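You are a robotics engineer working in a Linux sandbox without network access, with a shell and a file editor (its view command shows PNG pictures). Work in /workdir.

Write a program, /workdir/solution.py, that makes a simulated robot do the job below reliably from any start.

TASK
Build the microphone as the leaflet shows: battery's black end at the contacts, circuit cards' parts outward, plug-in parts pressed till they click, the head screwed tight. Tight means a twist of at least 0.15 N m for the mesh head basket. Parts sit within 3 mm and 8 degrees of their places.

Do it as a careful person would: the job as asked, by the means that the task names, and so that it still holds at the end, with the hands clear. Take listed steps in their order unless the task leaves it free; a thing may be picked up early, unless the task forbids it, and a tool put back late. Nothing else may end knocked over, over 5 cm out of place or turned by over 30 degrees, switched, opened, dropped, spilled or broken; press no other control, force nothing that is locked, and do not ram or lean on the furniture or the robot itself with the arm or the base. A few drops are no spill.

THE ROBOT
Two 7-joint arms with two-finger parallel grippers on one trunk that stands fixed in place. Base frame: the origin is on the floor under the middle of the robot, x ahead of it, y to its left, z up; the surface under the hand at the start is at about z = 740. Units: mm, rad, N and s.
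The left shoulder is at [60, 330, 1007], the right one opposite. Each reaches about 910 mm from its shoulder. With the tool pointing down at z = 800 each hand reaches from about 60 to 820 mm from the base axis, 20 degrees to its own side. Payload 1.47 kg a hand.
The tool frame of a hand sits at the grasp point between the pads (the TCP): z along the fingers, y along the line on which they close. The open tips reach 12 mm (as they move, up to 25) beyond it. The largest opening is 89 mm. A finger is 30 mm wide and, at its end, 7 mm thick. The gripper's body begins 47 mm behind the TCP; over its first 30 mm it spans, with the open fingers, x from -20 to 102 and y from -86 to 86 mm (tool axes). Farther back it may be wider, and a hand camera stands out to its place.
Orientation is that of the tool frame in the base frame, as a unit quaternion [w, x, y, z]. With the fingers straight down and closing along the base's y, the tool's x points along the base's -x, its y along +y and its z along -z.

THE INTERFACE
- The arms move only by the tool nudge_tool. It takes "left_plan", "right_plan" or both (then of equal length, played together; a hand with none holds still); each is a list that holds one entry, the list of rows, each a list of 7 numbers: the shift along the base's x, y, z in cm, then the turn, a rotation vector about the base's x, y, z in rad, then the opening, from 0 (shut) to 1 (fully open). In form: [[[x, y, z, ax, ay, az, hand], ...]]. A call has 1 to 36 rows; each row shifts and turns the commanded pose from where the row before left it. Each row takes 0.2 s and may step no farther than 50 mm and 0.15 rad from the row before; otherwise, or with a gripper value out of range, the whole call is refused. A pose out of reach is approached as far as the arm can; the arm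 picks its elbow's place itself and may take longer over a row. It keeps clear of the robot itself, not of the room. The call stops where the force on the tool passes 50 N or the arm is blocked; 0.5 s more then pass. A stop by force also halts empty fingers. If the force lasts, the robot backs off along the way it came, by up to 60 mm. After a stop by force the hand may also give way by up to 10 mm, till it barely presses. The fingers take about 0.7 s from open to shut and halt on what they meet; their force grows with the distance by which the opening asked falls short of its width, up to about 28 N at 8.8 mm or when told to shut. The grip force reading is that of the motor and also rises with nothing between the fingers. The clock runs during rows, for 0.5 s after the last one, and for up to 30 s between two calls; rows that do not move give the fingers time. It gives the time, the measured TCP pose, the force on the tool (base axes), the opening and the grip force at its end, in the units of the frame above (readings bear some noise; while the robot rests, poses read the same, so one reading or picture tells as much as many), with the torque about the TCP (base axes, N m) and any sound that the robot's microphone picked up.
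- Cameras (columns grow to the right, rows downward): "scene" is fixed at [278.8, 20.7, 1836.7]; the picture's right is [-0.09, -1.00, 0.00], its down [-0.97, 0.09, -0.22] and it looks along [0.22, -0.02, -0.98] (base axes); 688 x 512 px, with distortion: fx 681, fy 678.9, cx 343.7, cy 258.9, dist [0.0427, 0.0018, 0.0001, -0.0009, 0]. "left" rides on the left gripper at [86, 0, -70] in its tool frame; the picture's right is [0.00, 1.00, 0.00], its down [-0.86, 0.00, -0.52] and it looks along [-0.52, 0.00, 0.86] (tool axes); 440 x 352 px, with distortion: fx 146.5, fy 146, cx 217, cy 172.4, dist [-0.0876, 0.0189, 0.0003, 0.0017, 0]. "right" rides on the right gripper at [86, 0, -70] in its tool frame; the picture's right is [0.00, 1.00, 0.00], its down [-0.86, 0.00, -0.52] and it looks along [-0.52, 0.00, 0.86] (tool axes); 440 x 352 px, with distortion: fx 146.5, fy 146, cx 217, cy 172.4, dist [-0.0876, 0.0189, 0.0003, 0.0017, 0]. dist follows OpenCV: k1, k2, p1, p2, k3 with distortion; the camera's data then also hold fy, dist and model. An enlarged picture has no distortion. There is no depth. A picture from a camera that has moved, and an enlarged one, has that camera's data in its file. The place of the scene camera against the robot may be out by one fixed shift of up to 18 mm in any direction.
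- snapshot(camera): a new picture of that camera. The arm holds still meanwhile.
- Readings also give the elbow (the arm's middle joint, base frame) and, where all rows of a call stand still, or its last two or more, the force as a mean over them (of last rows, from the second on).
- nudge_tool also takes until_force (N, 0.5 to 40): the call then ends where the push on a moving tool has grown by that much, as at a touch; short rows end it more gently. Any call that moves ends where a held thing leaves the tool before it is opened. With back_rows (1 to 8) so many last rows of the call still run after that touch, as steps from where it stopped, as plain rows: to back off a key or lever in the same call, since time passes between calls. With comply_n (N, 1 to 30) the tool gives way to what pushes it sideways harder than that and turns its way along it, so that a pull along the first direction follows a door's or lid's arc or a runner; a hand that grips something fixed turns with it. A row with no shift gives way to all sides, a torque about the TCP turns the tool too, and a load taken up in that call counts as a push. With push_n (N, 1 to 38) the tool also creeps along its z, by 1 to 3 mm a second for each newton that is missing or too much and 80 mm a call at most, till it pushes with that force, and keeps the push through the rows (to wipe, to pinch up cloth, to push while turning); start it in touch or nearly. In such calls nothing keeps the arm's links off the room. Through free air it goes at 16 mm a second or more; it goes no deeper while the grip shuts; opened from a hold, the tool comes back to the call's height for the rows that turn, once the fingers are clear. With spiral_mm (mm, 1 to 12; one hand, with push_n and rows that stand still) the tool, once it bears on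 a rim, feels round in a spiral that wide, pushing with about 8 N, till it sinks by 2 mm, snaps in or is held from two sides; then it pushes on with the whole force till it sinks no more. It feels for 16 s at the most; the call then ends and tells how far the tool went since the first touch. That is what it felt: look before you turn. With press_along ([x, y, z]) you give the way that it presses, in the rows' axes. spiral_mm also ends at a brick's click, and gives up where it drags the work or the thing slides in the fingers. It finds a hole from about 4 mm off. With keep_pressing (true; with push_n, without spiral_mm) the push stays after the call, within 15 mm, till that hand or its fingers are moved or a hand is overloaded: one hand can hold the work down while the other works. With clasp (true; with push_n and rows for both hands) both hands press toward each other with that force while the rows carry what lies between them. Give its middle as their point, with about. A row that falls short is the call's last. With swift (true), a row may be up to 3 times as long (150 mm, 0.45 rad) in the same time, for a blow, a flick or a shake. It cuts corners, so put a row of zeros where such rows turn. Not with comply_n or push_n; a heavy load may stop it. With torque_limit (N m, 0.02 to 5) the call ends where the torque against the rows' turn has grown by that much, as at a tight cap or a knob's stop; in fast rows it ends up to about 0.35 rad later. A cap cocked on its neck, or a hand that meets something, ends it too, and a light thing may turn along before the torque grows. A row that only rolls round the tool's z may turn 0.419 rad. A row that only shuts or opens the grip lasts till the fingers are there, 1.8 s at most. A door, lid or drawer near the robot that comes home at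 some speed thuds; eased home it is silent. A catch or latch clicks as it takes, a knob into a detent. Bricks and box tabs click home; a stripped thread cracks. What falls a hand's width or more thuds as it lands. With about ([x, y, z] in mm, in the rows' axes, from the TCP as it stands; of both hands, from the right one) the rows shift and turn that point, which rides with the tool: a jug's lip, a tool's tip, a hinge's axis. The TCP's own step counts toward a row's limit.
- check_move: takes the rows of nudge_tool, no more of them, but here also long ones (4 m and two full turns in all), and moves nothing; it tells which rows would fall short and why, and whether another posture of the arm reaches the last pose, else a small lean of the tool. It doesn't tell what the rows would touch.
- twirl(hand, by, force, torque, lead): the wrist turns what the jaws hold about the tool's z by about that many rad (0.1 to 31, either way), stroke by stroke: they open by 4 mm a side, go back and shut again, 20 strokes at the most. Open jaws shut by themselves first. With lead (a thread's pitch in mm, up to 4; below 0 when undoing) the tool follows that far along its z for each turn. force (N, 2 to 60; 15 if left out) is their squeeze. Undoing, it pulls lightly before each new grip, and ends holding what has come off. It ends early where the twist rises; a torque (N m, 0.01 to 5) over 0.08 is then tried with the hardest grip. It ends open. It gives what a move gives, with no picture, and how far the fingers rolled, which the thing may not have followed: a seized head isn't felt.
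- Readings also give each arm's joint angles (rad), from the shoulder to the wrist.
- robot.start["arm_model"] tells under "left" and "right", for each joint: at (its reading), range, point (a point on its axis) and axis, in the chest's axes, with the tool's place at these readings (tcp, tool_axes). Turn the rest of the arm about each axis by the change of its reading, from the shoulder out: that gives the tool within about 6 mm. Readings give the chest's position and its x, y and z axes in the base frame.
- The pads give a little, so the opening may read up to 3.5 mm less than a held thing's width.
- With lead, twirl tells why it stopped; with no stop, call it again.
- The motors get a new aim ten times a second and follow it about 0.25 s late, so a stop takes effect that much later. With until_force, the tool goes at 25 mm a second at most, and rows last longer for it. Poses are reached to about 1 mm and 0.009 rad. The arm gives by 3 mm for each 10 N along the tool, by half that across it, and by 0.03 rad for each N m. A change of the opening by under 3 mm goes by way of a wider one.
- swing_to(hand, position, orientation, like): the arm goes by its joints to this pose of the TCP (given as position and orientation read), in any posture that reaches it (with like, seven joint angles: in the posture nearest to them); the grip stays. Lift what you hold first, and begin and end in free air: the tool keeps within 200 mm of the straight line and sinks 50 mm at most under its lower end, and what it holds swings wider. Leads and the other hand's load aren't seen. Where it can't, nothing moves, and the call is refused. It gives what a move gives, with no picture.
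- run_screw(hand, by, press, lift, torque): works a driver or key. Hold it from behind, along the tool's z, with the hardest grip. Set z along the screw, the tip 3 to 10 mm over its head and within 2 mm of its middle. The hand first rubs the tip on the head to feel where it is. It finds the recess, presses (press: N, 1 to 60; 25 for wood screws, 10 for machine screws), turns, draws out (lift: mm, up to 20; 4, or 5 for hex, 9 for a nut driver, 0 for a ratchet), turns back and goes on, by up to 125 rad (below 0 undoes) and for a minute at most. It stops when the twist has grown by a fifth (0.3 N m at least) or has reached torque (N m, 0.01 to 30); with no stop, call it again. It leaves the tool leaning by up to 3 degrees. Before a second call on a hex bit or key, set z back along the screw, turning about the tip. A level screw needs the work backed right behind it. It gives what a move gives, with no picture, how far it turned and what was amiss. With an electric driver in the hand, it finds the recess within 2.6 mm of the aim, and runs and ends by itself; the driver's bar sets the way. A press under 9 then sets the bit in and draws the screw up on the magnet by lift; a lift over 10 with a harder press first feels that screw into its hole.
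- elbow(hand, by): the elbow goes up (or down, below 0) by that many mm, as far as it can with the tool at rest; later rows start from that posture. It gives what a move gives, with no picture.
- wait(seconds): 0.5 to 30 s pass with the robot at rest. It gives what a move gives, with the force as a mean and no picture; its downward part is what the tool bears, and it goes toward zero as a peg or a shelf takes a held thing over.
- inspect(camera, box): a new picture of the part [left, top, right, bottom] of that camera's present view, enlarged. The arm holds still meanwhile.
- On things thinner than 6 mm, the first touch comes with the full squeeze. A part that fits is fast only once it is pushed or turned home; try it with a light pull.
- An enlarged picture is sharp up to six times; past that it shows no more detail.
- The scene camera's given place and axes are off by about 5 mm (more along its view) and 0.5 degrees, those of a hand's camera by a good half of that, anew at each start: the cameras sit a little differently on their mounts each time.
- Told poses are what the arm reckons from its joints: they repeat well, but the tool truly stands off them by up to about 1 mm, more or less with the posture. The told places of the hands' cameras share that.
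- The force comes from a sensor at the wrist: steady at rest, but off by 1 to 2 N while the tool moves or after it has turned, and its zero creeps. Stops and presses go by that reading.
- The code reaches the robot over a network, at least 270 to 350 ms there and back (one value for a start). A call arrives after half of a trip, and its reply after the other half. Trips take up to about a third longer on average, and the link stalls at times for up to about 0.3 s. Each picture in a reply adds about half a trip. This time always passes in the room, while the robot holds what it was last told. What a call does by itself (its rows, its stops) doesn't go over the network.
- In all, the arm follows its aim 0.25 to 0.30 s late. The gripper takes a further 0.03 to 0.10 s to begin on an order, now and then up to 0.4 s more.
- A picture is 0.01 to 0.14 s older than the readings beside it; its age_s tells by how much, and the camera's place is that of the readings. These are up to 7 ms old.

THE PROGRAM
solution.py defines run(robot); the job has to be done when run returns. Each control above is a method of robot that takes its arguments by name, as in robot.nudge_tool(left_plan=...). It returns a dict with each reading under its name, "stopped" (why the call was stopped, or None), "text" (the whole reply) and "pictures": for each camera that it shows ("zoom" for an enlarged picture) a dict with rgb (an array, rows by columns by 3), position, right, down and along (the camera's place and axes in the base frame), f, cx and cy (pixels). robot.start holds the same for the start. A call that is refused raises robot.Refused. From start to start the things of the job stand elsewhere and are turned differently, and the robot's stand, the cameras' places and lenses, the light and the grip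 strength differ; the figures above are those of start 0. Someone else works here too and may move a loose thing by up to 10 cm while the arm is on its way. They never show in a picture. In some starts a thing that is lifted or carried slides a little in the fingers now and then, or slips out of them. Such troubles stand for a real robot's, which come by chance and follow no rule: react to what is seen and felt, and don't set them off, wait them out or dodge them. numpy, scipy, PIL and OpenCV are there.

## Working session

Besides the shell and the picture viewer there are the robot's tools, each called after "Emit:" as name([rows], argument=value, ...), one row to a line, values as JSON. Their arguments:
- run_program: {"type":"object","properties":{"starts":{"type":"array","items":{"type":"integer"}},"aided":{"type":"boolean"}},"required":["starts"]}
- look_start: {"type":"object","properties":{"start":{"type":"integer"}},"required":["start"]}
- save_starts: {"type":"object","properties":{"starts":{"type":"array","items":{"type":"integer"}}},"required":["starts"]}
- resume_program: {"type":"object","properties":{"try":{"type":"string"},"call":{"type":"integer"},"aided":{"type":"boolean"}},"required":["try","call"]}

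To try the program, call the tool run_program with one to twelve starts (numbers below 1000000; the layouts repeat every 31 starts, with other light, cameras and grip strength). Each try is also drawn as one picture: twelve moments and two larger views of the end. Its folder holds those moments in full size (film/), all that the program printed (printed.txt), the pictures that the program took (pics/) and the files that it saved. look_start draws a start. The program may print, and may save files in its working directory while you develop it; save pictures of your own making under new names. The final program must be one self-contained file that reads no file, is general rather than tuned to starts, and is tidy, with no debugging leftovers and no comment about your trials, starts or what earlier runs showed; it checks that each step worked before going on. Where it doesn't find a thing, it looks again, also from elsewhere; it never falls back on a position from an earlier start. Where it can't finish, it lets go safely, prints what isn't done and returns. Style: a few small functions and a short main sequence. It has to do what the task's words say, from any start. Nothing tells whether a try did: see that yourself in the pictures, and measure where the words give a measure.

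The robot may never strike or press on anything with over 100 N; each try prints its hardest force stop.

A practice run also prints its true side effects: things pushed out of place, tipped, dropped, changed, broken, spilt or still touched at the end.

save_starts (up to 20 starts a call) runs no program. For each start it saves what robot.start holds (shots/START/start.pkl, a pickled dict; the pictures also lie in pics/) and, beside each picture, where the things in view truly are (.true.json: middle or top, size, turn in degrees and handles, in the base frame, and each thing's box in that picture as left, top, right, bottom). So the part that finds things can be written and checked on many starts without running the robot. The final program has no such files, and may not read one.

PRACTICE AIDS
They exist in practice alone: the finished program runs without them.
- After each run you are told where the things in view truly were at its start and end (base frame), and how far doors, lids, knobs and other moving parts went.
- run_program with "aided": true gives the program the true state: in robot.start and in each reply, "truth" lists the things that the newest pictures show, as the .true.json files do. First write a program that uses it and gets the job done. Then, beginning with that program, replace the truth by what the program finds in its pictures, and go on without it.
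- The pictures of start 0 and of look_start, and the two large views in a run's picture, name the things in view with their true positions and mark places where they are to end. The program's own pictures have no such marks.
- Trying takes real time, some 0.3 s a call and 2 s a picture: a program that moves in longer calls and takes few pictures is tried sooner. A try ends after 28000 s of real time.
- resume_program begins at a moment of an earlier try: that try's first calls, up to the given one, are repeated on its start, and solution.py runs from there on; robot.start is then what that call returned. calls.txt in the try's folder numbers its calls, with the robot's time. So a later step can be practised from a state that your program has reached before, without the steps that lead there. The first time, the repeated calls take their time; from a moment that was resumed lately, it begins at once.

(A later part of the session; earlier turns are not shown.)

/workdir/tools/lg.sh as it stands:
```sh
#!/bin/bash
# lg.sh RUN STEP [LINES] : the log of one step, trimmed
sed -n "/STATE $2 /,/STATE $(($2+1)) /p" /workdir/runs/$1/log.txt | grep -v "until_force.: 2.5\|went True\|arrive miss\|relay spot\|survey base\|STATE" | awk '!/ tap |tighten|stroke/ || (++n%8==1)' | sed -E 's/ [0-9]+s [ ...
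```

Emit:
run_program(starts=[32,37,39,41,45], aided=true)

```text
start 32: the program ran to its end; ended at 1892 s after 1069 calls; force stops 0; side effects: none; picture: runs/035_start32/film.png
truly, at the start (base frame, mm): microphone desk base middle [550.0, -110.0, 768.0], turned -90.0 degrees; rubber damping ring middle [671.0, 38.0, 756.0], turned 40.0 degrees; preamp circuit card middle [631.0, 150.0, 780.0], turned -90.0 degrees; preamp circuit card middle [631.0, 225.0, 780.0], turned -90.0 degrees; microphone body tube middle [496.0, 89.0, 785.0], turned 111.0 degrees; brass trim ring middle [535.0, -295.0, 765.0], turned -90.0 degrees; nine volt battery middle [560.0, 198.0, 758.0], turned -53.0 degrees; microphone frame middle [723.0, 197.0, 796.0], turned -101.0 degrees; capsule deck middle [602.0, 323.0, 756.0], turned -84.0 degrees; capsule saddle middle [468.0, 300.0, 761.0], turned 178.0 degrees; microphone capsule middle [355.0, -32.0, 760.0], turned -135.0 degrees; mesh head basket middle [340.0, -252.0, 781.0], turned -56.0 degrees; battery cover middle [689.0, -42.0, 760.0], turned 113.0 degrees; gain knob middle [607.0, -289.0, 758.0], turned 119.0 degrees; mute button cap middle [654.0, -345.0, 756.0], turned 169.0 degrees; pop filter middle [595.0, -430.0, 850.0], turned -90.0 degrees
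truly, at the end (base frame, mm): microphone desk base middle [550.0, -110.0, 768.0], turned -90.0 degrees; rubber damping ring middle [591.0, -109.0, 780.0], turned -32.0 degrees; preamp circuit card middle [598.0, -110.0, 844.0], turned 90.0 degrees; preamp circuit card middle [583.0, -110.0, 844.0], turned -90.0 degrees; microphone body tube middle [590.0, -110.0, 843.0], turned -101.0 degrees; brass trim ring middle [535.0, -295.0, 765.0], turned -90.0 degrees; nine volt battery middle [526.0, -44.0, 782.0], turned -90.0 degrees; microphone frame middle [590.0, -110.0, 831.0], turned -90.0 degrees; capsule deck middle [-2.0, 217.0, 55.0], turned -137.0 degrees; capsule saddle middle [468.0, 300.0, 761.0], turned 178.0 degrees; microphone capsule middle [156.0, 67.0, 63.0], turned 172.0 degrees; mesh head basket middle [340.0, -252.0, 781.0], turned -56.0 degrees; battery cover middle [525.0, -44.0, 784.0], turned 90.0 degrees; gain knob middle [502.0, -176.0, 785.0], turned 131.0 degrees; mute button cap middle [555.0, -176.0, 783.0], turned 0.0 degrees; pop filter middle [595.0, -430.0, 850.0], turned -90.0 degrees
the rubber ring slipped out of the fingers
the gain knob slipped out of the fingers
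the left hand did not get to its place: stopped in row 2 (left hand): the force on the tool changed by as much as was asked; the commanded pose now lies on the row's line, as far along as the tool got
the card slipped out of the fingers
the card is not where it was seen
the card has shifted in the fingers
the card does not sit in its place
the card is not where it was seen
the card does not go in
the left hand did not get through: out of reach
the deck slipped out of the fingers
the deck does not sit in its place
the deck does not sit in its place
the deck does not sit in its place
the deck does not sit in its place
the deck does not sit in its place
the deck does not sit in its place
the deck does not sit in its place
the deck does not sit in its place
FAILED Setback('giving up')
done 9 calls 1069 sim 1892.2 real 2303 cpu 492

start 37: the program ran to its end; ended at 2006 s after 1030 calls; force stops 0; side effects: none; picture: runs/035_start37/film.png
truly, at the start (base frame, mm): microphone desk base middle [457.0, -74.0, 768.0], turned 25.0 degrees; rubber damping ring middle [331.0, 246.0, 756.0], turned 167.0 degrees; preamp circuit card middle [581.0, 200.0, 780.0], turned -90.0 degrees; preamp circuit card middle [581.0, 275.0, 780.0], turned -90.0 degrees; microphone body tube middle [383.0, 352.0, 785.0], turned 155.0 degrees; brass trim ring middle [485.0, -245.0, 765.0], turned -90.0 degrees; nine volt battery middle [339.0, 174.0, 758.0], turned -136.0 degrees; microphone frame middle [543.0, 211.0, 768.0], turned 12.0 degrees; capsule deck middle [495.0, 275.0, 758.0], turned -157.0 degrees; capsule saddle middle [330.0, 106.0, 761.0], turned 38.0 degrees; microphone capsule middle [472.0, 362.0, 754.0], turned -59.0 degrees; mesh head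 basket middle [642.0, -401.0, 785.0], turned 135.0 degrees; battery cover middle [656.0, 180.0, 757.0], turned -13.0 degrees; gain knob middle [639.0, -159.0, 758.0], turned -147.0 degrees; mute button cap middle [483.0, 78.0, 756.0], turned -125.0 degrees; pop filter middle [545.0, -380.0, 850.0], turned -90.0 degrees
truly, at the end (base frame, mm): microphone desk base middle [457.0, -74.0, 768.0], turned 26.0 degrees; rubber damping ring middle [440.0, -38.0, 780.0], turned 87.0 degrees; preamp circuit card middle [437.0, -31.0, 844.0], turned -155.0 degrees; preamp circuit card middle [443.0, -45.0, 844.0], turned 24.0 degrees; microphone body tube middle [440.0, -37.0, 843.0], turned 128.0 degrees; brass trim ring middle [440.0, -38.0, 887.0], turned 130.0 degrees; nine volt battery middle [408.0, -125.0, 782.0], turned 25.0 degrees; microphone frame middle [440.0, -38.0, 831.0], turned -155.0 degrees; capsule deck middle [440.0, -38.0, 889.0], turned 25.0 degrees; capsule saddle middle [440.0, -38.0, 898.0], turned 25.0 degrees; microphone capsule middle [440.0, -38.0, 923.0], turned 27.0 degrees; mesh head basket middle [440.0, -38.0, 928.0], turned 76.0 degrees; battery cover middle [408.0, -125.0, 784.0], turned -154.0 degrees; gain knob middle [537.0, -89.0, 785.0], turned 132.0 degrees; mute button cap middle [514.0, -41.0, 783.0], turned -154.0 degrees; pop filter middle [476.0, -115.0, 874.0], turned -154.0 degrees
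the gain knob slipped out of the fingers
the card slipped out of the fingers
the fingers did not get round the card
the tube slipped out of the fingers
the saddle slipped out of the fingers
the basket slipped out of the fingers
the pop filter slipped out of the fingers
the pop filter does not sit in its place
done 15 calls 1030 sim 2006.1 real 2275 cpu 348

start 39: the program ran to its end; ended at 3135 s after 1733 calls; force stops 0; side effects: none; picture: runs/035_start39/film.png
truly, at the start (base frame, mm): microphone desk base middle [590.0, -9.0, 768.0], turned -89.0 degrees; rubber damping ring middle [459.0, -20.0, 756.0], turned -131.0 degrees; preamp circuit card middle [668.0, 253.0, 780.0], turned -89.0 degrees; preamp circuit card middle [667.0, 328.0, 780.0], turned -89.0 degrees; microphone body tube middle [730.0, -50.0, 785.0], turned 83.0 degrees; brass trim ring middle [578.0, -194.0, 765.0], turned -89.0 degrees; nine volt battery middle [515.0, 170.0, 758.0], turned -162.0 degrees; microphone frame middle [610.0, 279.0, 805.0], turned 118.0 degrees; capsule deck middle [739.0, 252.0, 757.0], turned -107.0 degrees; capsule saddle middle [636.0, 117.0, 761.0], turned -35.0 degrees; microphone capsule middle [541.0, 275.0, 754.0], turned -76.0 degrees; mesh head basket middle [445.0, -268.0, 785.0], turned -102.0 degrees; battery cover middle [496.0, 413.0, 760.0], turned 147.0 degrees; gain knob middle [594.0, 156.0, 758.0], turned 104.0 degrees; mute button cap middle [694.0, -327.0, 756.0], turned 8.0 degrees; pop filter middle [639.0, -328.0, 850.0], turned -89.0 degrees
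truly, at the end (base frame, mm): microphone desk base middle [591.0, -9.0, 768.0], turned -89.0 degrees; rubber damping ring middle [631.0, -9.0, 780.0], turned -41.0 degrees; preamp circuit card middle [623.0, -8.0, 844.0], turned -89.0 degrees; preamp circuit card middle [638.0, -9.0, 844.0], turned 89.0 degrees; microphone body tube middle [631.0, -9.0, 843.0], turned 12.0 degrees; brass trim ring middle [631.0, -8.0, 887.0], turned -15.0 degrees; nine volt battery middle [564.0, 56.0, 782.0], turned -89.0 degrees; microphone frame middle [631.0, -8.0, 831.0], turned -89.0 degrees; capsule deck middle [631.0, -8.0, 889.0], turned -89.0 degrees; capsule saddle middle [631.0, -8.0, 898.0], turned 91.0 degrees; microphone capsule middle [631.0, -8.0, 923.0], turned 90.0 degrees; mesh head basket middle [590.0, 28.0, 826.0], turned -67.0 degrees; battery cover middle [565.0, 57.0, 784.0], turned 91.0 degrees; gain knob middle [544.0, -76.0, 785.0], turned 149.0 degrees; mute button cap middle [597.0, -75.0, 783.0], turned 90.0 degrees; pop filter middle [640.0, -328.0, 850.0], turned -89.0 degrees
the gain knob slipped out of the fingers
the frame is not held as it should be
the deck slipped out of the fingers
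the deck does not go in
the deck does not go in
the deck does not go in
the deck does not go in
the deck does not go in
the deck does not go in
the fingers did not close on the saddle
the saddle is not where it was seen
the basket slipped out of the fingers
the basket does not sit in its place
the basket does not sit in its place
the basket does not sit in its place
the basket does not sit in its place
the basket does not sit in its place
the basket does not sit in its place
the basket does not sit in its place
the basket does not sit in its place
FAILED Setback('giving up')
done 13 calls 1733 sim 3134.4 real 3869 cpu 545

start 41: the program ran to its end; ended at 3518 s after 1737 calls; force stops 0; side effects: none; picture: runs/035_start41/film.png
truly, at the start (base frame, mm): microphone desk base middle [593.0, 1.0, 768.0], turned -88.0 degrees; rubber damping ring middle [442.0, -13.0, 756.0], turned 9.0 degrees; preamp circuit card middle [665.0, 264.0, 780.0], turned -88.0 degrees; preamp circuit card middle [662.0, 338.0, 780.0], turned -88.0 degrees; microphone body tube middle [756.0, 330.0, 776.0], turned -126.0 degrees; brass trim ring middle [584.0, -184.0, 765.0], turned -88.0 degrees; nine volt battery middle [593.0, 162.0, 758.0], turned 135.0 degrees; microphone frame middle [389.0, 133.0, 796.0], turned -95.0 degrees; capsule deck middle [462.0, 416.0, 758.0], turned 169.0 degrees; capsule saddle middle [474.0, 117.0, 761.0], turned 150.0 degrees; microphone capsule middle [564.0, 356.0, 761.0], turned 86.0 degrees; mesh head basket middle [709.0, -344.0, 785.0], turned -49.0 degrees; battery cover middle [538.0, 298.0, 760.0], turned 106.0 degrees; gain knob middle [528.0, -164.0, 758.0], turned 117.0 degrees; mute button cap middle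 [768.0, -253.0, 749.0], turned -82.0 degrees; pop filter middle [649.0, -317.0, 850.0], turned -88.0 degrees
truly, at the end (base frame, mm): microphone desk base middle [593.0, 1.0, 768.0], turned -88.0 degrees; rubber damping ring middle [634.0, 3.0, 780.0], turned 103.0 degrees; preamp circuit card middle [626.0, 2.0, 844.0], turned -88.0 degrees; preamp circuit card middle [641.0, 3.0, 844.0], turned 92.0 degrees; microphone body tube middle [633.0, 2.0, 843.0], turned 177.0 degrees; brass trim ring middle [634.0, 2.0, 887.0], turned -121.0 degrees; nine volt battery middle [566.0, 66.0, 782.0], turned -89.0 degrees; microphone frame middle [633.0, 3.0, 831.0], turned 92.0 degrees; capsule deck middle [633.0, 3.0, 889.0], turned -89.0 degrees; capsule saddle middle [633.0, 3.0, 898.0], turned -88.0 degrees; microphone capsule middle [725.0, -289.0, 754.0], turned -16.0 degrees; mesh head basket middle [633.0, 3.0, 928.0], turned 150.0 degrees; battery cover middle [566.0, 66.0, 784.0], turned 92.0 degrees; gain knob middle [548.0, -67.0, 785.0], turned 103.0 degrees; mute button cap middle [601.0, -65.0, 783.0], turned 1.0 degrees; pop filter middle [548.0, 0.0, 874.0], turned -87.0 degrees
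the battery slipped out of the fingers
the mute cap slipped out of the fingers
the mute cap does not go in
the mute cap does not go in
the mute cap does not go in
the mute cap does not go in
the mute cap does not go in
the mute cap does not go in
the gain knob slipped out of the fingers
the frame slipped out of the fingers
the card slipped out of the fingers
the deck does not go in
the deck does not go in
the deck does not go in
the deck has shifted in the fingers
the capsule slipped out of the fingers
the capsule does not sit in its place
the brass ring slipped out of the fingers
done 15 calls 1737 sim 3518.1 real 4548 cpu 454

start 45: the program ran to its end; ended at 2251 s after 1162 calls; force stops 0; side effects: none; picture: runs/035_start45/film.png
truly, at the start (base frame, mm): microphone desk base middle [593.0, 80.0, 768.0], turned -94.0 degrees; rubber damping ring middle [540.0, -62.0, 756.0], turned -169.0 degrees; preamp circuit card middle [636.0, 313.0, 780.0], turned -91.0 degrees; preamp circuit card middle [638.0, 388.0, 780.0], turned -91.0 degrees; microphone body tube middle [463.0, 508.0, 780.0], turned 167.0 degrees; brass trim ring middle [531.0, -130.0, 765.0], turned -91.0 degrees; nine volt battery middle [466.0, 330.0, 758.0], turned 130.0 degrees; microphone frame middle [551.0, 230.0, 805.0], turned 28.0 degrees; capsule deck middle [608.0, 458.0, 758.0], turned 170.0 degrees; capsule saddle middle [696.0, 468.0, 761.0], turned -86.0 degrees; microphone capsule middle [555.0, 337.0, 754.0], turned -48.0 degrees; mesh head basket middle [740.0, -199.0, 765.0], turned 75.0 degrees; battery cover middle [361.0, 303.0, 758.0], turned -39.0 degrees; gain knob middle [408.0, 202.0, 758.0], turned -159.0 degrees; mute button cap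 middle [519.0, -285.0, 756.0], turned -37.0 degrees; pop filter middle [589.0, -266.0, 850.0], turned -91.0 degrees
truly, at the end (base frame, mm): microphone desk base middle [593.0, 80.0, 768.0], turned -94.0 degrees; rubber damping ring middle [633.0, 77.0, 780.0], turned -22.0 degrees; preamp circuit card middle [625.0, 78.0, 844.0], turned -94.0 degrees; preamp circuit card middle [640.0, 76.0, 844.0], turned 86.0 degrees; microphone body tube middle [633.0, 77.0, 843.0], turned -166.0 degrees; brass trim ring middle [634.0, 76.0, 887.0], turned 57.0 degrees; nine volt battery middle [572.0, 148.0, 782.0], turned -94.0 degrees; microphone frame middle [633.0, 77.0, 831.0], turned 86.0 degrees; capsule deck middle [633.0, 77.0, 889.0], turned 86.0 degrees; capsule saddle middle [633.0, 77.0, 898.0], turned 87.0 degrees; microphone capsule middle [633.0, 77.0, 923.0], turned 86.0 degrees; mesh head basket middle [633.0, 77.0, 928.0], turned 116.0 degrees; battery cover middle [573.0, 147.0, 784.0], turned -95.0 degrees; gain knob middle [540.0, 17.0, 785.0], turned 137.0 degrees; mute button cap middle [593.0, 14.0, 783.0], turned 86.0 degrees; pop filter middle [548.0, 83.0, 874.0], turned -94.0 degrees
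the battery slipped out of the fingers
the battery does not sit in its place
the mute cap slipped out of the fingers
the card slipped out of the fingers
the card does not sit in its place
the card does not go in
the deck slipped out of the fingers
the deck did not come free
the basket slipped out of the fingers
the pop filter slipped out of the fingers
the pop filter is not where it was seen
done 15 calls 1162 sim 2250.8 real 2641 cpu 399
```

```bash
cd /workdir; W=210 tools/lg.sh 035_start41 11 40; echo; W=210 tools/lg.sh 035_start41 2 60
```

```text
[1382] ===== capsule left 6.7 29.9 [ 1.26 -1.67 28.57] lean 76 slope 20 49.9
[1387] examine capsule ['2102/0.54', '2102/0.54'] 11 sup 0.68 (544.2,352.5,759.1) yaw 83.3 z(0.994,-0.105,-0.04) [ 0.41 -1.89 0.05 -2.37 5.92 1.59]
[1387] ===== capsule left 6.4 29.9 [ 0. -0.5 21.1] lean 90 slope 20 49.9
[1391] examine capsule ['2264/0.58', '2264/0.58'] 11 sup 0.76 (544.8,352.7,760.3) yaw 83.0 z(0.993,-0.111,-0.03) [ 0.52 0.14 1.28 -0.51 -0.11 -0.32]
[1394] at part [ 0.56 -0.37 -0.59] [ 0.2 -0.1 0.2]
[1398] hold [0.68 0.72 0.76] 0.9 30.1 [ 0.06 -0.02 -0.17 0.2 -0.25 0.14]
[1404] refit base [0.63 0.67] [-0.31 -0.13 -0.59 -0.13 0.46 -0.03] [ 0.26 -0.4 -0.1 ] (594.4,0.1,748.4) yaw -87.9 z(0.006,0.003,1.00)
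[1404] across 114 2.3 [161. 93.05 38.98]
[1407] base across [-2.41 2.99 1.43 -0.11 -0.4 -0.27] [ 0.78 274.97]
[1408] hold X [0.58 0.6 0.67] 0.4 30.1 [-1.28 -0.51 0.81 1.07 -0.91 4. ]
[1411] DROP capsule [635.53 1.59 939.57]
[1412]  {} {'heard': 'thud, thud'}
[1414] SETBACK the capsule slipped out of the fingers
[1414] lead capsule (635.3,1.9,902.1) yaw -87.9 z(0.006,0.003,1.00)
[1422] SEAT capsule [0.1 0.06 0.07] [-0.09 0.05 -1.21 -0.06 -0.19 0.39] TRUE off [ 127.02 -172.4 -176.98] yaw 44 tilt 90 foot -8
[1429] SEAT capsule [0.15 0.21 0.21] [-0.2 0.13 6.1 -1.47 -0.31 -0.49] TRUE off [ 127.02 -172.4 -176.98] yaw 44 tilt 90 foot -8
[1429] SETBACK the capsule does not sit in its place
[1467] survey capsule 0.72 basket 0.40 (BAD e7 t2)
[1467] ===== capsule right 10.8 29.9 [ 4.74 3.37 30.75] lean 101 slope 27 49.9
[1473] examine capsule ['3059/0.69', '3059/0.69'] 9 sup 0.83 (746.0,-155.4,744.1) yaw 46.1 z(0.721,-0.693,0.01) [-1.21 -0.38 2.16 -2.69 11.28 -0.02]
[1473] ===== capsule right 11.4 29.9 [ 2.52 3.37 32.03] lean 104 slope 16 35.9
[1478] examine capsule ['2726/0.65', '2726/0.65'] 11 sup 0.81 (746.1,-155.2,744.0) yaw 45.9 z(0.718,-0.696,0.02) [ 0.06 0.14 0.06 -0.23 -0.41 -0.18]
[1478] ===== capsule right 7.8 29.9 [ 5.08 1.44 31.15] lean 101 slope 16 49.9
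[1483] examine capsule ['2761/0.65', '2761/0.65'] 11 sup 0.80 (745.9,-155.1,744.3) yaw 46.0 z(0.719,-0.695,0.02) [-0.13 0.11 0.26 0.08 0.05 0.07]
[1488] at part [0.27 1.62 0.26] [ 0.2 -0.1 0.1]
[1492] hold [0.68 0.72 0.75] 1.0 29.4 [ 0.23 0.05 0.29 -0.02 1.17 -0.03]
[1492] ===== relay capsule 3.2 slope 14
[1494] hold [0.72 0.76 0.78] 1.0 29.1 [ 0.09 0.02 -0.06 0.08 0.44 0.03]
[1495]  {'until_force': 4} {'stopped': 'row 7 (right hand): touch
[1495] set down capsule -0.42761665880277633 (435.2,154.6,753.4) yaw -0.1 z(-0.003,-1.000,0.00)
[1497] ===== capsule left 3.0 29.9 [ 0. 3. 25.1] lean 90 slope 0 49.9
[1503] examine capsule ['2980/0.72', '2980/0.72'] 6 sup 0.79 (433.8,152.5,753.2) yaw -174.1 z(0.102,-0.995,0.01) [ 0.7 -1.91 -0.32 -0.39 -0.1 5.99]
[1508] at part [ 0.74 -0.12 0.72] [0.1 0. 0.2]
[1512] hold [0.83 0.84 0.85] 0.8 30.1 [-0.06 -0.03 -0.16 0.08 -0.13 -0.16]
[1519] refit base [0.69 0.8 ] [ 2.03 -2.79 1.13 -0.24 -0.07 -0.25] [0.08 0.46 0.12] (595.1,0.2,750.3) yaw -88.3 z(-0.002,0.004,1.00)
[1519] across 120 2.8 [160.59 93.13 40.48]
[1522] base across [-2.33 2.95 -1.41 -0.05 0.03 0.11] [ 0.8 212.45]
[1523] hold X [0.71 0.71 0.73] 0.4 30.1 [-0.19 0.11 0.54 0.38 1.01 -0.43]
[1531] tap 1 height -1.2 [0.31 0.5 ] [-0.5 0.9 0.7]
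[1546]  {'until_force': 4} {'heard': 'snap'}

[159] ===== mute cap right 5.8 14.8 [-2. 0. 7.4] lean 90 slope 1 34.8
[165] examine mute cap ['890/0.53', '890/0.53'] 9 sup 0.68 (775.6,-250.6,752.2) yaw -1.9 z(-0.988,-0.140,-0.07) [ 0.88 -0.21 2.81 0.45 -3.84 0.71]
[170] at part [ 0.54 0.44 -0.46] [0. 0. 0.]
[173] DROP mute cap [ 768.16 -251.49 769.38]
[178] SETBACK the mute cap slipped out of the fingers
[216] survey mute cap 0.56 (BAD e0 t-180) gain knob 0.68 battery cover 0.84 (BAD e4 t2) frame 0.38 tube 0.40 deck 0.72 saddle 0.82 capsule 0.53 basket 0.42
[222] examine mute cap ['1768/0.76', '1768/0.76'] 9 sup 0.80 (790.1,-240.5,739.4) yaw 78.1 z(-0.005,0.005,1.00) [ 0.18 0.52 -0.63 -0.45 -0.01 -0.06]
[222] ===== mute cap right 3.0 17.8 [ 0. 0.55 13.46] lean 45 slope 45 37.8
[227] examine mute cap ['1273/0.67', '1273/0.67'] 9 sup 0.76 (790.1,-240.6,739.7) yaw 78.1 z(0.009,-0.004,1.00) [ 0.12 -0.18 0.26 0.49 0.84 0. ]
[232] at part [0.59 0.58 0.02] [ 0.1 -0.2 -0.1]
[236] hold [0.85 0.9 0.91] 1.0 18.0 [ 0.1 0.08 0.05 -0.15 0.09 0.06]
[242] refit base [0.62 0.63] [ 0.23 1.5 -0.86 0.04 0.34 0.03] [-0.04 0.02 -0.42] (593.1,2.9,747.5) yaw -87.9 z(0.001,-0.002,1.00)
[242] across 66 3.4 [-227.59 131.3 122.74]
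[245] base across [ 0.11 -4.2 1.24 -0.23 -0.27 0.17] [ 0.65 490.7 ]
[246] hold X [0.71 0.75 0.75] 1.0 18.0 [-1.26 -0.23 1.34 -0.01 -1.52 0.01]
[254] tap 1 height -0.3 [-0.07 -0.14] [-0.3 0.1 0.7]
[270] tap 9 height -0.2 [ 1.41 -0.24] [0.2 0. 1.1]
[286] tap 17 height -0.3 [0.95 1. ] [ 0. -0.1 0.8]
[302] tap 25 height -0.3 [1.65 2.32] [-0.2 0.1 1. ]
[304]  {'until_force': 4} {'stopped': 'row 3 (right hand): touch
[304] touch: left 6.7 of 7.0 [-0.2 0.1 1.2]
[306]  {'push_n': 14.0, 'press_along': [0, 0, -1], 'spiral_mm': 3} {'the right tool went since the first touch': [-1.1, -0.2, -0.8]}
[306] push 14 {'spiral_mm': 3} [0.9 1.7 6.7]
[306] pushed: left 5.7 [] [0.9 1.7 6.7] [-1.96 0.78 5.75 0.41 -0.65 -3.33]
[308] SETBACK the mute cap does not go in
[315] refit base [0.61 0.63] [-1.03 -0.33 -0.74 -0.27 0.01 -0.03] [-0.04 0.21 -0.08] (592.0,2.8,746.6) yaw -88.0 z(0.001,0.002,1.00)
[315] across 76 3.3 [-130.68 -228.13 122.39]
[318] base across [ 1.42 -2.59 3.37 0.47 -0.88 0.36] [ 0.48 338.69]
[320] hold X [0.29 0.54 0.53] 1.0 18.0 [ 3.34 0.17 0.75 -0.18 7.42 0. ]
[339] tap 8 height 1.4 [-1.63 -1.53] [0. 0.1 0.7]
[355] tap 16 height 1.2 [-0.03 -1.26] [0.2 0.1 1.1]
[371] tap 24 height 1.1 [ 1.03 -2.11] [0.3 0. 0.6]
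[375]  {'until_force': 4} {'stopped': 'row 3 (right hand): touch
[375] touch: left 8.4 of 7.0 [ 0.1 -0.3 0.6]
[377]  {'push_n': 14.0, 'press_along': [0, 0, -1], 'spiral_mm': 3} {'the right tool went since the first touch': [2.9, 1.5, -0.4]}
[377] push 14 {'spiral_mm': 3} [-1.2 1.8 7.8]
[377] pushed: left 7.6 [] [-1.2 1.8 7.8] [ 2.74 4.15 7.6 0.68 -0.06 -0.19]
[379] SETBACK the mute cap does not go in
[386] refit base [0.6 0.79] [ 1.37 -0.13 1.43 0.12 -0.02 -0.4 ] [ 0.14 -0.62 -0.05] (593.5,2.0,748.0) yaw -88.3 z(0.001,0.000,1.00)
[386] across 6 9.6 [-310.81 -220.94 176.04]
[389] base across [ 0.42 -0.04 2.03 0.03 0.1 0.46] [ 0.63 719.94]
[391] hold X [0.23 0.76 0.78] 1.0 18.0 [-1.28 -0.02 -2.54 0.03 -1.5 0.09]
[411] tap 7 height 0.6 [-0.83 1.77] [0.1 0.1 1. ]
[427] tap 15 height 0.5 [-1.52 2.59] [ 0.1 -0.1 1. ]
[443] tap 23 height 0.5 [-2.02 2.01] [0. 0.1 0.8]
[449]  {'until_force': 4} {'stopped': 'row 3 (right hand): touch
[449] touch: left 7.7 of 7.0 [0.1 0.2 0.5]
[451]  {'push_n': 14.0, 'press_along': [0, 0, -1], 'spiral_mm': 3} {'the right tool went since the first touch': [0.0, 1.1, -1.3]}
[451] push 14 {'spiral_mm': 3} [-1.2 -1.6 7.9]
[451] pushed: left 5.7 [] [-1.2 -1.6 7.9] [ 0.41 4.19 5.74 -0.18 0.06 -0.64]
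[453] SETBACK the mute cap does not go in
[453] ===== relay mute cap 0.5 slope 40
[457] hold [0.35 0.95 0.96] 1.0 18.0 [-0.15 0.02 0.94 -0.02 -6.16 -0.02]
[458]  {'until_force': 4} {'stopped': 'row 7 (right hand): touch
[458] set down mute cap 1.379978865359135 (442.6,-124.2,751.5) yaw 89.8 z(0.004,0.112,0.99)
[460] ===== mute cap right 0.5 17.8 [0. 0. 2.5] lean 0 slope 0 37.8
[465] examine mute cap ['1538/0.82', '1538/0.82'] 9 sup 0.88 (441.9,-121.3,749.0) yaw 91.0 z(-0.001,-0.002,1.00) [-0.71 1.97 -0.08 0.13 -0.05 1.19]
[468] at part [-0.27 0.91 -0.48] [-0.1 0.1 0.2]
[472] hold [0.91 0.91 0.91] 1.0 18.0 [ 0.03 0. 0.03 -0.03 0.04 0.09]
[478] refit base [0.69 0.76] [-0.65 -0.59 -0.2 -0.04 -0.02 0.28] [ 0.15 -0.25 -0.05] (593.0,1.2,747.8) yaw -88.0 z(0.000,0.001,1.00)
```

```bash
cd /workdir; grep -n "^\[15[2-9][0-9] \|^\[16[0-4][0-9] " runs/035_start41/log.txt | grep -v "went True\|arrive miss\|relay spot\|survey base\|until_force.: 2.5" | sed -E 's/ [0-9]+s [0-9]+r\]/]/; s/ +/ /g; s/nudge_tool//; s/; the commanded.*//; s/stopped in row/row/; s/the force on the tool changed by as much as was asked.*/touch/' | cut -c1-200 | head -48; echo; W=200 tools/lg.sh 035_start41 2 200 | tail -n +58 | grep -v "until_force\|push 14 {\|base across\|] across" | head -60
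```

```text
1151:[1522] base across [-2.33 2.95 -1.41 -0.05 0.03 0.11] [ 0.8 212.45]
1152:[1523] hold X [0.71 0.71 0.73] 0.4 30.1 [-0.19 0.11 0.54 0.38 1.01 -0.43]
1159:[1531] tap 1 height -1.2 [0.31 0.5 ] [-0.5 0.9 0.7]
1161:[1533] tap 2 height -1.1 [0.5 0.51] [-0.6 0.6 0.9]
1163:[1535] tap 3 height -1.6 [ 0.1 -0.52] [0.5 0.8 1. ]
1165:[1537] tap 4 height -0.3 [1.11 0.58] [1. 1.8 0.5]
1167:[1539] tap 5 height -0.8 [0.63 0.3 ] [0. 1.1 0.7]
1169:[1541] tap 6 height -1.2 [0.38 0.84] [-0.3 0.7 0.8]
1171:[1543] tap 7 height 0.1 [ 2.62 -0.12] [ 0.2 -0.1 0.7]
1173:[1545] tap 8 height -5.5 [-0.57 -0.24] [ 0.6 -0.1 1.1]
1174:[1546]  {'until_force': 4} {'heard': 'snap'}
1175:[1546] touch: left 0.4 of 7.0 [2. 0.5 2.1]
1176:[1547]  {'until_force': 3} {'stopped': 'row 4 (left hand): touch
1177:[1548] push 7 {} [0.6 0.8 6.8]
1178:[1548] pushed: left 0.4 ['snap'] [0.6 0.8 6.8] [ 0.21 0.2 0.38 -0.12 -0.32 0.06]
1179:[1551] SEATED capsule TRUE off [ 0.02 -0.4 1.02] yaw 0 tilt 0 foot 155
1180:[1551] STATE 12 at call 1551
1181:[1551] ===== brass ring right 2.6 51.6 [0. 0. 2.] lean 0 slope 0 71.6
1185:[1557] examine brass ring ['2308/0.33', '2308/0.33'] 1 sup 0.66 (584.1,-184.0,759.8) yaw 121.8 z(0.007,-0.014,1.00) [-0.13 -0.07 -1.31 0.82 0.41 0. ]
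1187:[1559] at part [ 0.23 -0.29 -0.15] [ 0. 0.1 -0.3]
1188:[1563] hold [0.77 0.83 0.84] 0.4 52.4 [ 0.4 0.1 -1.07 -0.79 -0.1 0.06]
1191:[1569] refit base [0.5 0.59] [-1.6 1.55 -1.43 0.26 0.03 0.26] [-0.43 0.06 -0.34] (593.1,1.8,748.5) yaw -88.1 z(-0.000,-0.000,1.00)
1192:[1569] across 121 4.5 [ -98.48 -141.17 80.46]
1194:[1572] base across [ 0.37 -1.32 -0.02 0.05 0.16 0.05] [ 0.69 967.72]
1195:[1573] hold X [0.71 0.72 0.72] 0.2 52.4 [-0.86 -0.13 0.88 -0.24 -0.14 0.07]
1198:[1577] DROP brass ring [633.49 3.03 926.68]
1199:[1580] SETBACK the brass ring slipped out of the fingers
1200:[1580] lead brass ring (633.0,3.1,882.5) yaw -88.1 z(-0.000,-0.000,1.00)
1201:[1581]  {} {'heard': 'pop'}
1205:[1588] SEAT brass ring [0.74 0.43 0.41 0.28] [-0.42 0.31 0.26 -0.18 -0.22 0.23] TRUE off [-0.98 -0.4 1.05] yaw -33 tilt 0 foot 135
1206:[1588] STATE 13 at call 1588
1207:[1588] ===== basket right 1.1 50.8 [ 0. 5.79 17.47] lean 30 slope 32 70.8
1209:[1589] cramped route 6.795245500959238
1211:[1592] examine basket ['1436/0.32', '2540/0.58'] 7 sup 0.69 (710.8,-343.1,749.5) yaw 3.1 z(-0.005,-0.009,1.00) [ 1.61 -1.1 -5.91 2.2 0.21 0.03]
1213:[1594] at part [ 0.35 -0.14 0.32] [0. 0. 0.]
1214:[1599] hold [0.72 0.72 0.71] 0.5 50.8 [ 0.33 0.11 0.06 0.08 -0.61 0.05]
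1217:[1606] refit base [0.61 0.64] [-1.05 2.65 0.85 -0.05 0.01 -0.35] [-0.35 0.17 -0.56] (592.8,2.9,749.0) yaw -88.1 z(-0.001,-0.000,1.00)
1218:[1606] across 129 3.1 [ 48.26 -179.25 40.5 ]
1220:[1609] base across [ 1.99 -0.59 -1.76 -0.09 0.27 0.37] [ 0.45 854.22]
1221:[1611] hold X [0.57 0.46 0.4 ] 0.3 50.8 [-0.11 0.01 0.39 0.26 0.58 -0.14]
1224:[1615]  {'until_force': 4} {'stopped': 'row 13 (right hand): touch
1225:[1615] touch: left -2.4 of 0.0 [ 0.1 -0.2 0. ]
1226:[1615] pushed: left -2.4 [] [ 0.1 -0.2 0. ] [ 0.79 -0.73 4.63 0.13 -0.31 0.29]
1227:[1619] SEAT basket [0.63 0.59 0.43] [ 0.06 -0.48 5.25 -0.29 0.05 -0.89] TRUE off [ 0.02 -0.4 5.65] yaw -19 tilt 0 foot 148
1228:[1620] SEATED basket TRUE off [ 0.02 -0.4 5.65] yaw -19 tilt 0 foot 148
1229:[1620] screw plan 0.017757558571457107 left 12
1233:[1626] basket seen [ 0.53 -1.7 1.3 -0. 0. -0. ] (0.4533521127303516, 531.2555576825977)
1238:[1632] stroke 0 twist 0.000 [1.4 0.9 2.7] 50.8 

[468] at part [-0.27 0.91 -0.48] [-0.1 0.1 0.2]
[472] hold [0.91 0.91 0.91] 1.0 18.0 [ 0.03 0. 0.03 -0.03 0.04 0.09]
[478] refit base [0.69 0.76] [-0.65 -0.59 -0.2 -0.04 -0.02 0.28] [ 0.15 -0.25 -0.05] (593.0,1.2,747.8) yaw -88.0 z(0.000,0.001,1.00)
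[482] hold X [0.86 0.88 0.88] 1.0 18.0 [-0.07 0.01 -0. -0.05 0.27 0.06]
[497] tap 6 height 0.6 [ 1.33 -1.11] [0.1 0.2 0.9]
[513] tap 14 height 0.5 [ 1.79 -0.46] [0. 0.1 0.7]
[529] tap 22 height 0.5 [2.45 0.14] [-0.1 -0.1 0.8]
[537] touch: left 7.5 of 7.0 [-0.2 0. 0.7]
[539]  {'push_n': 14.0, 'press_along': [0, 0, -1], 'spiral_mm': 3} {'the right tool went since the first touch': [1.1, -4.1, 0.0]}
[539] pushed: left 7.2 [] [1.6 1.3 7.4] [ 0.87 -2.48 7.21 0.27 -0.43 -0.18]
[541] SETBACK the mute cap does not go in
[548] refit base [0.42 0.33] [ 0.29 2.94 -0.08 0.31 0.17 -0.11] [0.04 0.08 0.01] (593.4,4.2,747.7) yaw -88.1 z(0.003,-0.004,1.00)
[553] hold X [0.49 0.83 0.83] 1.0 18.0 [-0.15 0. 3.36 0. -0.97 0.13]
[569] tap 5 height 0.7 [ 0.31 -0.04] [0.5 0. 0.4]
[585] tap 13 height 0.6 [-0.54 -0.87] [0. 0.1 0.8]
[601] tap 21 height 0.6 [ 0.64 -0.79] [0. 0. 0.8]
[611] touch: left 7.6 of 7.0 [-0.1 0.2 0.4]
[613]  {'push_n': 14.0, 'press_along': [0, 0, -1], 'spiral_mm': 3} {'the right tool went since the first touch': [1.3, -4.0, 0.0]}
[613] pushed: left 7.3 [] [1.2 1.5 7.1] [ 1.69 -2.74 7.29 0.12 -0.5 -0.36]
[615] SETBACK the mute cap does not go in
[621] refit base [0.61 0.71] [-0.5 -2.17 0.48 -0.35 -0.2 0.15] [-0.43 -0.11 -0.13] (592.4,1.9,748.1) yaw -88.0 z(-0.000,0.002,1.00)
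[625] hold X [0.72 0.8 0.8 ] 1.0 18.0 [ 0.28 0.02 -0.46 -0.08 -0.12 0.07]
[639] tap 4 height 0.4 [0.65 0.12] [0. 0. 0.6]
[655] tap 12 height 0.4 [1.09 0.72] [0. 0. 0.6]
[671] tap 20 height 0.4 [0.72 2.05] [0. 0. 0.8]
[683] touch: left 7.3 of 7.0 [-0.1 0. 0.5]
[685]  {'push_n': 14.0, 'press_along': [0, 0, -1], 'spiral_mm': 3} {'the right tool went since the first touch': [2.5, 2.1, 0.1]}
[685] pushed: left 7.2 [] [-1.7 2.1 7. ] [ 1.73 4.67 7.18 -0.07 -0.32 -0.74]
[687] SETBACK the mute cap does not go in
[687] ===== relay mute cap 0.2 slope 1
[689] hold [0.82 0.85 0.87] 1.0 18.0 [ 0.02 -0. -0.01 0. 0.61 0.05]
[690] set down mute cap -0.5901975481808677 (442.3,-123.3,748.6) yaw -119.9 z(-0.007,0.005,1.00)
[692] ===== mute cap left 0.7 17.8 [0. 0. 2.5] lean 0 slope 0 37.8
[698] examine mute cap ['1227/0.74', '1367/0.78'] 9 sup 0.80 (442.6,-124.3,764.3) yaw 60.5 z(-0.002,-0.002,-1.00) [ 0.36 -1.04 0.52 155.39 -88.67 -0.04]
[698] ===== mute cap right 7.9 17.8 [ 0. 0.06 -1.95] lean 120 slope 60 37.8
[704] examine mute cap ['1588/0.78', '1588/0.78'] 9 sup 0.82 (442.5,-123.6,763.1) yaw 60.2 z(0.003,-0.006,-1.00) [-0.08 0.68 -1.19 -0.24 -0.34 -0.28]
[706] at part [ 0.62 -0.59 -0.51] [ 0.1 -0.1 0.1]
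[710] hold [0.84 0.87 0.89] 1.0 18.0 [ 0.23 0.06 0.09 -0.12 0.1 0. ]
[710] ===== relay mute cap 3.6 slope 30
[712] hold [0.82 0.83 0.86] 1.0 18.0 [-0.03 -0.05 -0.05 -0.02 -0.49 0.2 ]
[713] set down mute cap 0.04641528994204691 (437.7,-130.7,757.9) yaw -30.4 z(0.506,0.863,0.00)
[715] ===== mute cap left 2.8 17.8 [ 0. -3.38 10.63] lean 45 slope 45 37.8
[720] examine mute cap ['1672/0.86', '1672/0.86'] 9 sup 0.89 (438.4,-131.0,758.0) yaw -29.5 z(0.493,0.870,0.00) [ 0.64 -0.21 0.2 0.04 -0.17 0.89]
[722] at part [ 0.28 -0.22 0.49] [-0.1 0.1 -0.1]
[726] hold [0.77 0.79 0.78] 1.0 18.0 [ 0.54 -0.02 0.26 0.11 1.15 -0.07]
[732] refit base [0.71 0.8 ] [ 1.63 -1.04 0.31 0.11 -0.13 -0.01] [0.12 0.11 0.15] (594.2,1.0,748.5) yaw -87.9 z(-0.002,-0.000,1.00)
[736] hold X [0.77 0.79 0.83] 1.0 18.0 [-0.1 0.07 0.91 0.27 0.74 -0.02]
[742] touch: left 2.0 of 7.0 [-0.1 0.1 1. ]
[743] push 7 {} [-2.6 1.7 6.5]
[744]  {'push_n': 14.0, 'press_along': [0, 0, -1]} {'heard': 'snap'}
[745] push 4 {} [-1.8 1.2 4.7]
[745] pushed: left 0.4 ['snap'] [-1.8 1.2 4.7] [ 0.15 -0.23 0.43 0.06 0.19 -0.6 ]
[748] SEATED mute cap TRUE off [-0.3 -0.21 1.65] yaw -1 tilt 0 foot 27
```

```bash
cd /workdir; W=200 tools/lg.sh 035_start39 9 300 | grep -v "until_force\|push 14 {\|] across\| tap " | head -75
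```

```text
[574] ===== deck left 1.0 43 [ 0.37 -1.37 6.46] lean 15 slope 2 63
[580] examine deck ['6906/0.74', '6906/0.74'] 11 sup 0.77 (736.3,251.4,747.1) yaw 73.5 z(0.291,0.001,0.96) [0.37 0.06 0.04 0.65 1.05 0.23]
[583] at part [-0.55 -0.8 0.59] [-0.2 -0.2 -0.1]
[587] hold [0.75 0.77 0.77] 0.4 42.7 [-0.06 0. -0.71 0.3 5.54 -0.13]
[588] DROP deck [581.64 -7.48 945.67]
[589]  {} {'heard': 'thud'}
[591] SETBACK the deck slipped out of the fingers
[629] survey deck 0.56 saddle 0.79 capsule 0.58 basket 0.42
[629] ===== deck left 8.1 51.8 [0. 8.93 2.54] lean 120 slope 39 63.8
[635] examine deck ['2703/0.58', '2703/0.58'] 6 sup 0.66 (576.6,-7.0,797.2) yaw 81.7 z(-0.359,-0.008,-0.93) [ 1.09 -1.38 1.34 -1.65 -0.46 0.46]
[640] at part [-0.61 -0.68 0.68] [-0.1 0. -0.1]
[644] hold [0.73 0.96 0.96] 1.0 51.6 [ 0.9 -0. -1.44 0.09 -0.53 -0.14]
[644] ===== relay deck 4.1 slope 14
[646] hold [0.92 0.93 0.93] 1.0 51.6 [ 0.05 -0.03 0.03 0.02 0.15 -0.03]
[647] set down deck 0.10728083879416772 (450.5,160.2,774.9) yaw 151.2 z(-0.480,-0.831,-0.28)
[649] ===== deck right 3.0 43 [ 0. 6.27 17.37] lean 60 slope 46 63
[655] examine deck ['2782/0.57', '2782/0.57'] 5 sup 0.69 (448.5,161.6,773.8) yaw 152.6 z(-0.461,-0.849,-0.26) [-1.85 1.23 -0.72 -1.13 0.57 1.5 ]
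[660] at part [ 0.52 -0.48 0.02] [-0.1 0.1 -0.1]
[664] hold [0.81 0.83 0.83] 0.9 42.7 [ 0.18 0.05 -0.47 -0.03 1.6 -0.07]
[670] refit base [0.43 0.58] [ 1.13 0.79 -0.27 0.01 0.18 -0.55] [-0.74 0.03 0.68] (591.0,-7.3,749.1) yaw -89.9 z(-0.001,-0.003,1.00)
[673] base across [-1.94 -1.27 -1.95 0.04 -0.07 0.86] [ 0.6 601.53]
[674] hold X [0.77 0.79 0.78] 0.4 42.7 [-0.16 0.04 0.34 0.03 0.2 -0.26]
[731] touch: left 8.3 of 8.0 [-0.4 -0.4 0.1]
[733]  {'push_n': 14.0, 'press_along': [0, 0, -1], 'spiral_mm': 3} {'the right tool went since the first touch': [1.3, -4.3, -0.2]}
[733] pushed: left 8.1 [] [1.2 2.5 7. ] [ 0.91 -1.44 8.06 0.27 -0.5 -0.08]
[735] SETBACK the deck does not go in
[741] refit base [0.46 0.47] [ 0.98 -1.44 -0.9 -0.15 0.46 0.28] [-0.83 0.41 0.59] (591.1,-8.3,748.8) yaw -89.6 z(0.007,-0.000,1.00)
[744] base across [-3.02 -2.13 -1.31 0.43 -0.53 0.12] [ 0.58 594.69]
[745] hold X [0.66 0.65 0.68] 0.4 42.7 [-0.07 0.09 0.08 0.3 0.22 -0.69]
[782] touch: left 9.0 of 8.0 [0. 0.1 0.3]
[784]  {'push_n': 14.0, 'press_along': [0, 0, -1], 'spiral_mm': 3} {'the right tool went since the first touch': [-3.7, -0.1, -1.0]}
[784] pushed: left 8.1 [] [1.2 1.5 7.9] [-4.61 0.09 8.18 0.89 -1.28 -2.36]
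[786] SETBACK the deck does not go in
[792] refit base [0.48 0.62] [ 0.55 0.32 -0.22 -0.02 0.13 -0.01] [-1.1 0.15 0.39] (590.6,-7.9,749.0) yaw -89.6 z(0.010,-0.000,1.00)
[795] base across [-2.86 -2.82 -0.67 0.43 -0.64 0.13] [ 0.59 592.89]
[796] hold X [0.69 0.7 0.71] 0.4 42.7 [-0.45 0.04 0.45 -0.09 -0.27 0.06]
[853] touch: left 8.9 of 8.0 [-0.1 0. 0.3]
[855]  {'push_n': 14.0, 'press_along': [0, 0, -1], 'spiral_mm': 3} {'the right tool went since the first touch': [1.7, -4.3, -0.1]}
[855] pushed: left 8.9 [] [1.3 1.4 7.3] [ 1.43 -2.03 8.93 0.07 -1.12 -0.07]
[857] SETBACK the deck does not go in
[857] ===== relay deck 4.4 slope 45
[859] hold [0.78 0.83 0.84] 0.9 42.7 [ 0.12 -0.03 -0.18 -0.14 -0.07 0.33]
[860] set down deck -0.7190971329021068 (450.7,160.9,774.1) yaw 150.7 z(-0.488,-0.828,-0.28)
[862] ===== deck left 3.1 43 [ 0. 6.27 17.37] lean 60 slope 46 63
[868] examine deck ['3161/0.66', '3161/0.66'] 6 sup 0.78 (452.3,160.5,774.4) yaw 149.4 z(-0.507,-0.821,-0.26) [ 1.38 -0.3 -0.16 -0.8 0.38 -1.19]
[871] at part [-0.46 0.91 -1.07] [0. 0.1 0.2]
[875] hold [0.83 0.86 0.86] 0.9 43.2 [ 1.34 -0.07 0.64 0.07 1.22 -0.15]
[882] refit base [0.48 0.64] [-0.86 -0.74 -0.16 -0.26 0.15 -0.25] [-0.72 0.21 -0.13] (589.0,-8.4,748.7) yaw -89.8 z(0.012,0.004,1.00)
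[885] base across [-0.27 1.07 0.59 -0.23 -0.79 -0. ] [ 0.6 598.58]
[886] hold X [0.73 0.74 0.74] 0.4 43.2 [-0.18 -0.03 0.62 -0.05 0.53 0.2 ]
[944] touch: left 8.6 of 8.0 [ 0. -0.4 0.3]
[946]  {'push_n': 14.0, 'press_along': [0, 0, -1], 'spiral_mm': 3} {'the left tool went since the first touch': [-1.7, -1.6, -2.0]}
[946] short [ 1.7 1.7 2.2 0. -0. 0.07] [ 0.27 0.39 0.41 2. -1.98 0.64 -0.92]
[947] push 4 {} [-3.3 5.6 2.8]
[947] pushed: left 6.8 [] [-3.3 5.6 2.8] [-2.23 -1.37 6.84 0.1 0.42 -3.49]
[949] SETBACK the deck does not go in
[955] refit base [0.5 0.6] [ 0.6 -0.08 0.57 0.02 0.06 0.15] [-0.34 -0.07 -0.23] (589.3,-8.5,749.0) yaw -89.7 z(0.013,0.004,1.00)
[958] base across [ 0.92 -1.8 0.05 -0.32 -0.79 -0.19] [ 0.59 593.4 ]
[960] hold X [0.19 0.76 0.74] 0.5 42.7 [ -2.65 -0.05 2.24 0.13 -17.02 -0.28]
[1017] touch: left 7.6 of 8.0 [0.2 0.1 0.2]
[1019]  {'push_n': 14.0, 'press_along': [0, 0, -1], 'spiral_mm': 3} {'the left tool went since the first touch': [-2.4, -0.2, -0.8]}
[1019] pushed: left 7.0 [] [0.9 0. 7.5] [-1.91 1.73 7.03 0.08 -0.83 -0.61]
[1021] SETBACK the deck does not go in
[1027] refit base [0.54 0.65] [ 0.87 -0.36 -0.71 -0.01 -0.3 0.14] [-0.65 0.24 0.13] (589.5,-8.7,748.5) yaw -89.6 z(0.007,0.004,1.00)
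[1030] base across [-0.02 1.23 0.77 -0.24 -0.51 -0.17] [ 0.58 595.41]
[1032] hold X [0.37 0.76 0.75] 0.3 42.7 [-0.74 -0.07 -0.41 0.23 -8.56 -0.28]
[1090] touch: left 8.2 of 8.0 [-0.2 0.3 0.3]
[1092]  {'push_n': 14.0, 'press_along': [0, 0, -1], 'spiral_mm': 3} {'the left tool went since the first touch': [3.5, 3.1, -0.1]}
[1093] push 4 {} [-0.5 0.9 3.8]
[1093] pushed: left 8.1 [] [-0.5 0.9 3.8] [ 3.67 4.03 8.04 0.03 -0.21 -0.16]
[1095] SETBACK the deck does not go in
[1095] ===== relay deck 0.4 slope 36
[1097] hold [0.83 0.54 0.55] 1.0 42.7 [-0.02 0.07 -0.21 -0.09 -0.09 0.11]
[1098] set down deck -0.19625938298850087 (446.2,155.0,748.8) yaw -0.1 z(0.001,0.002,1.00)
[1100] ===== deck left 1.0 43 [1. 1. 6.46] lean 15 slope 15 63
```

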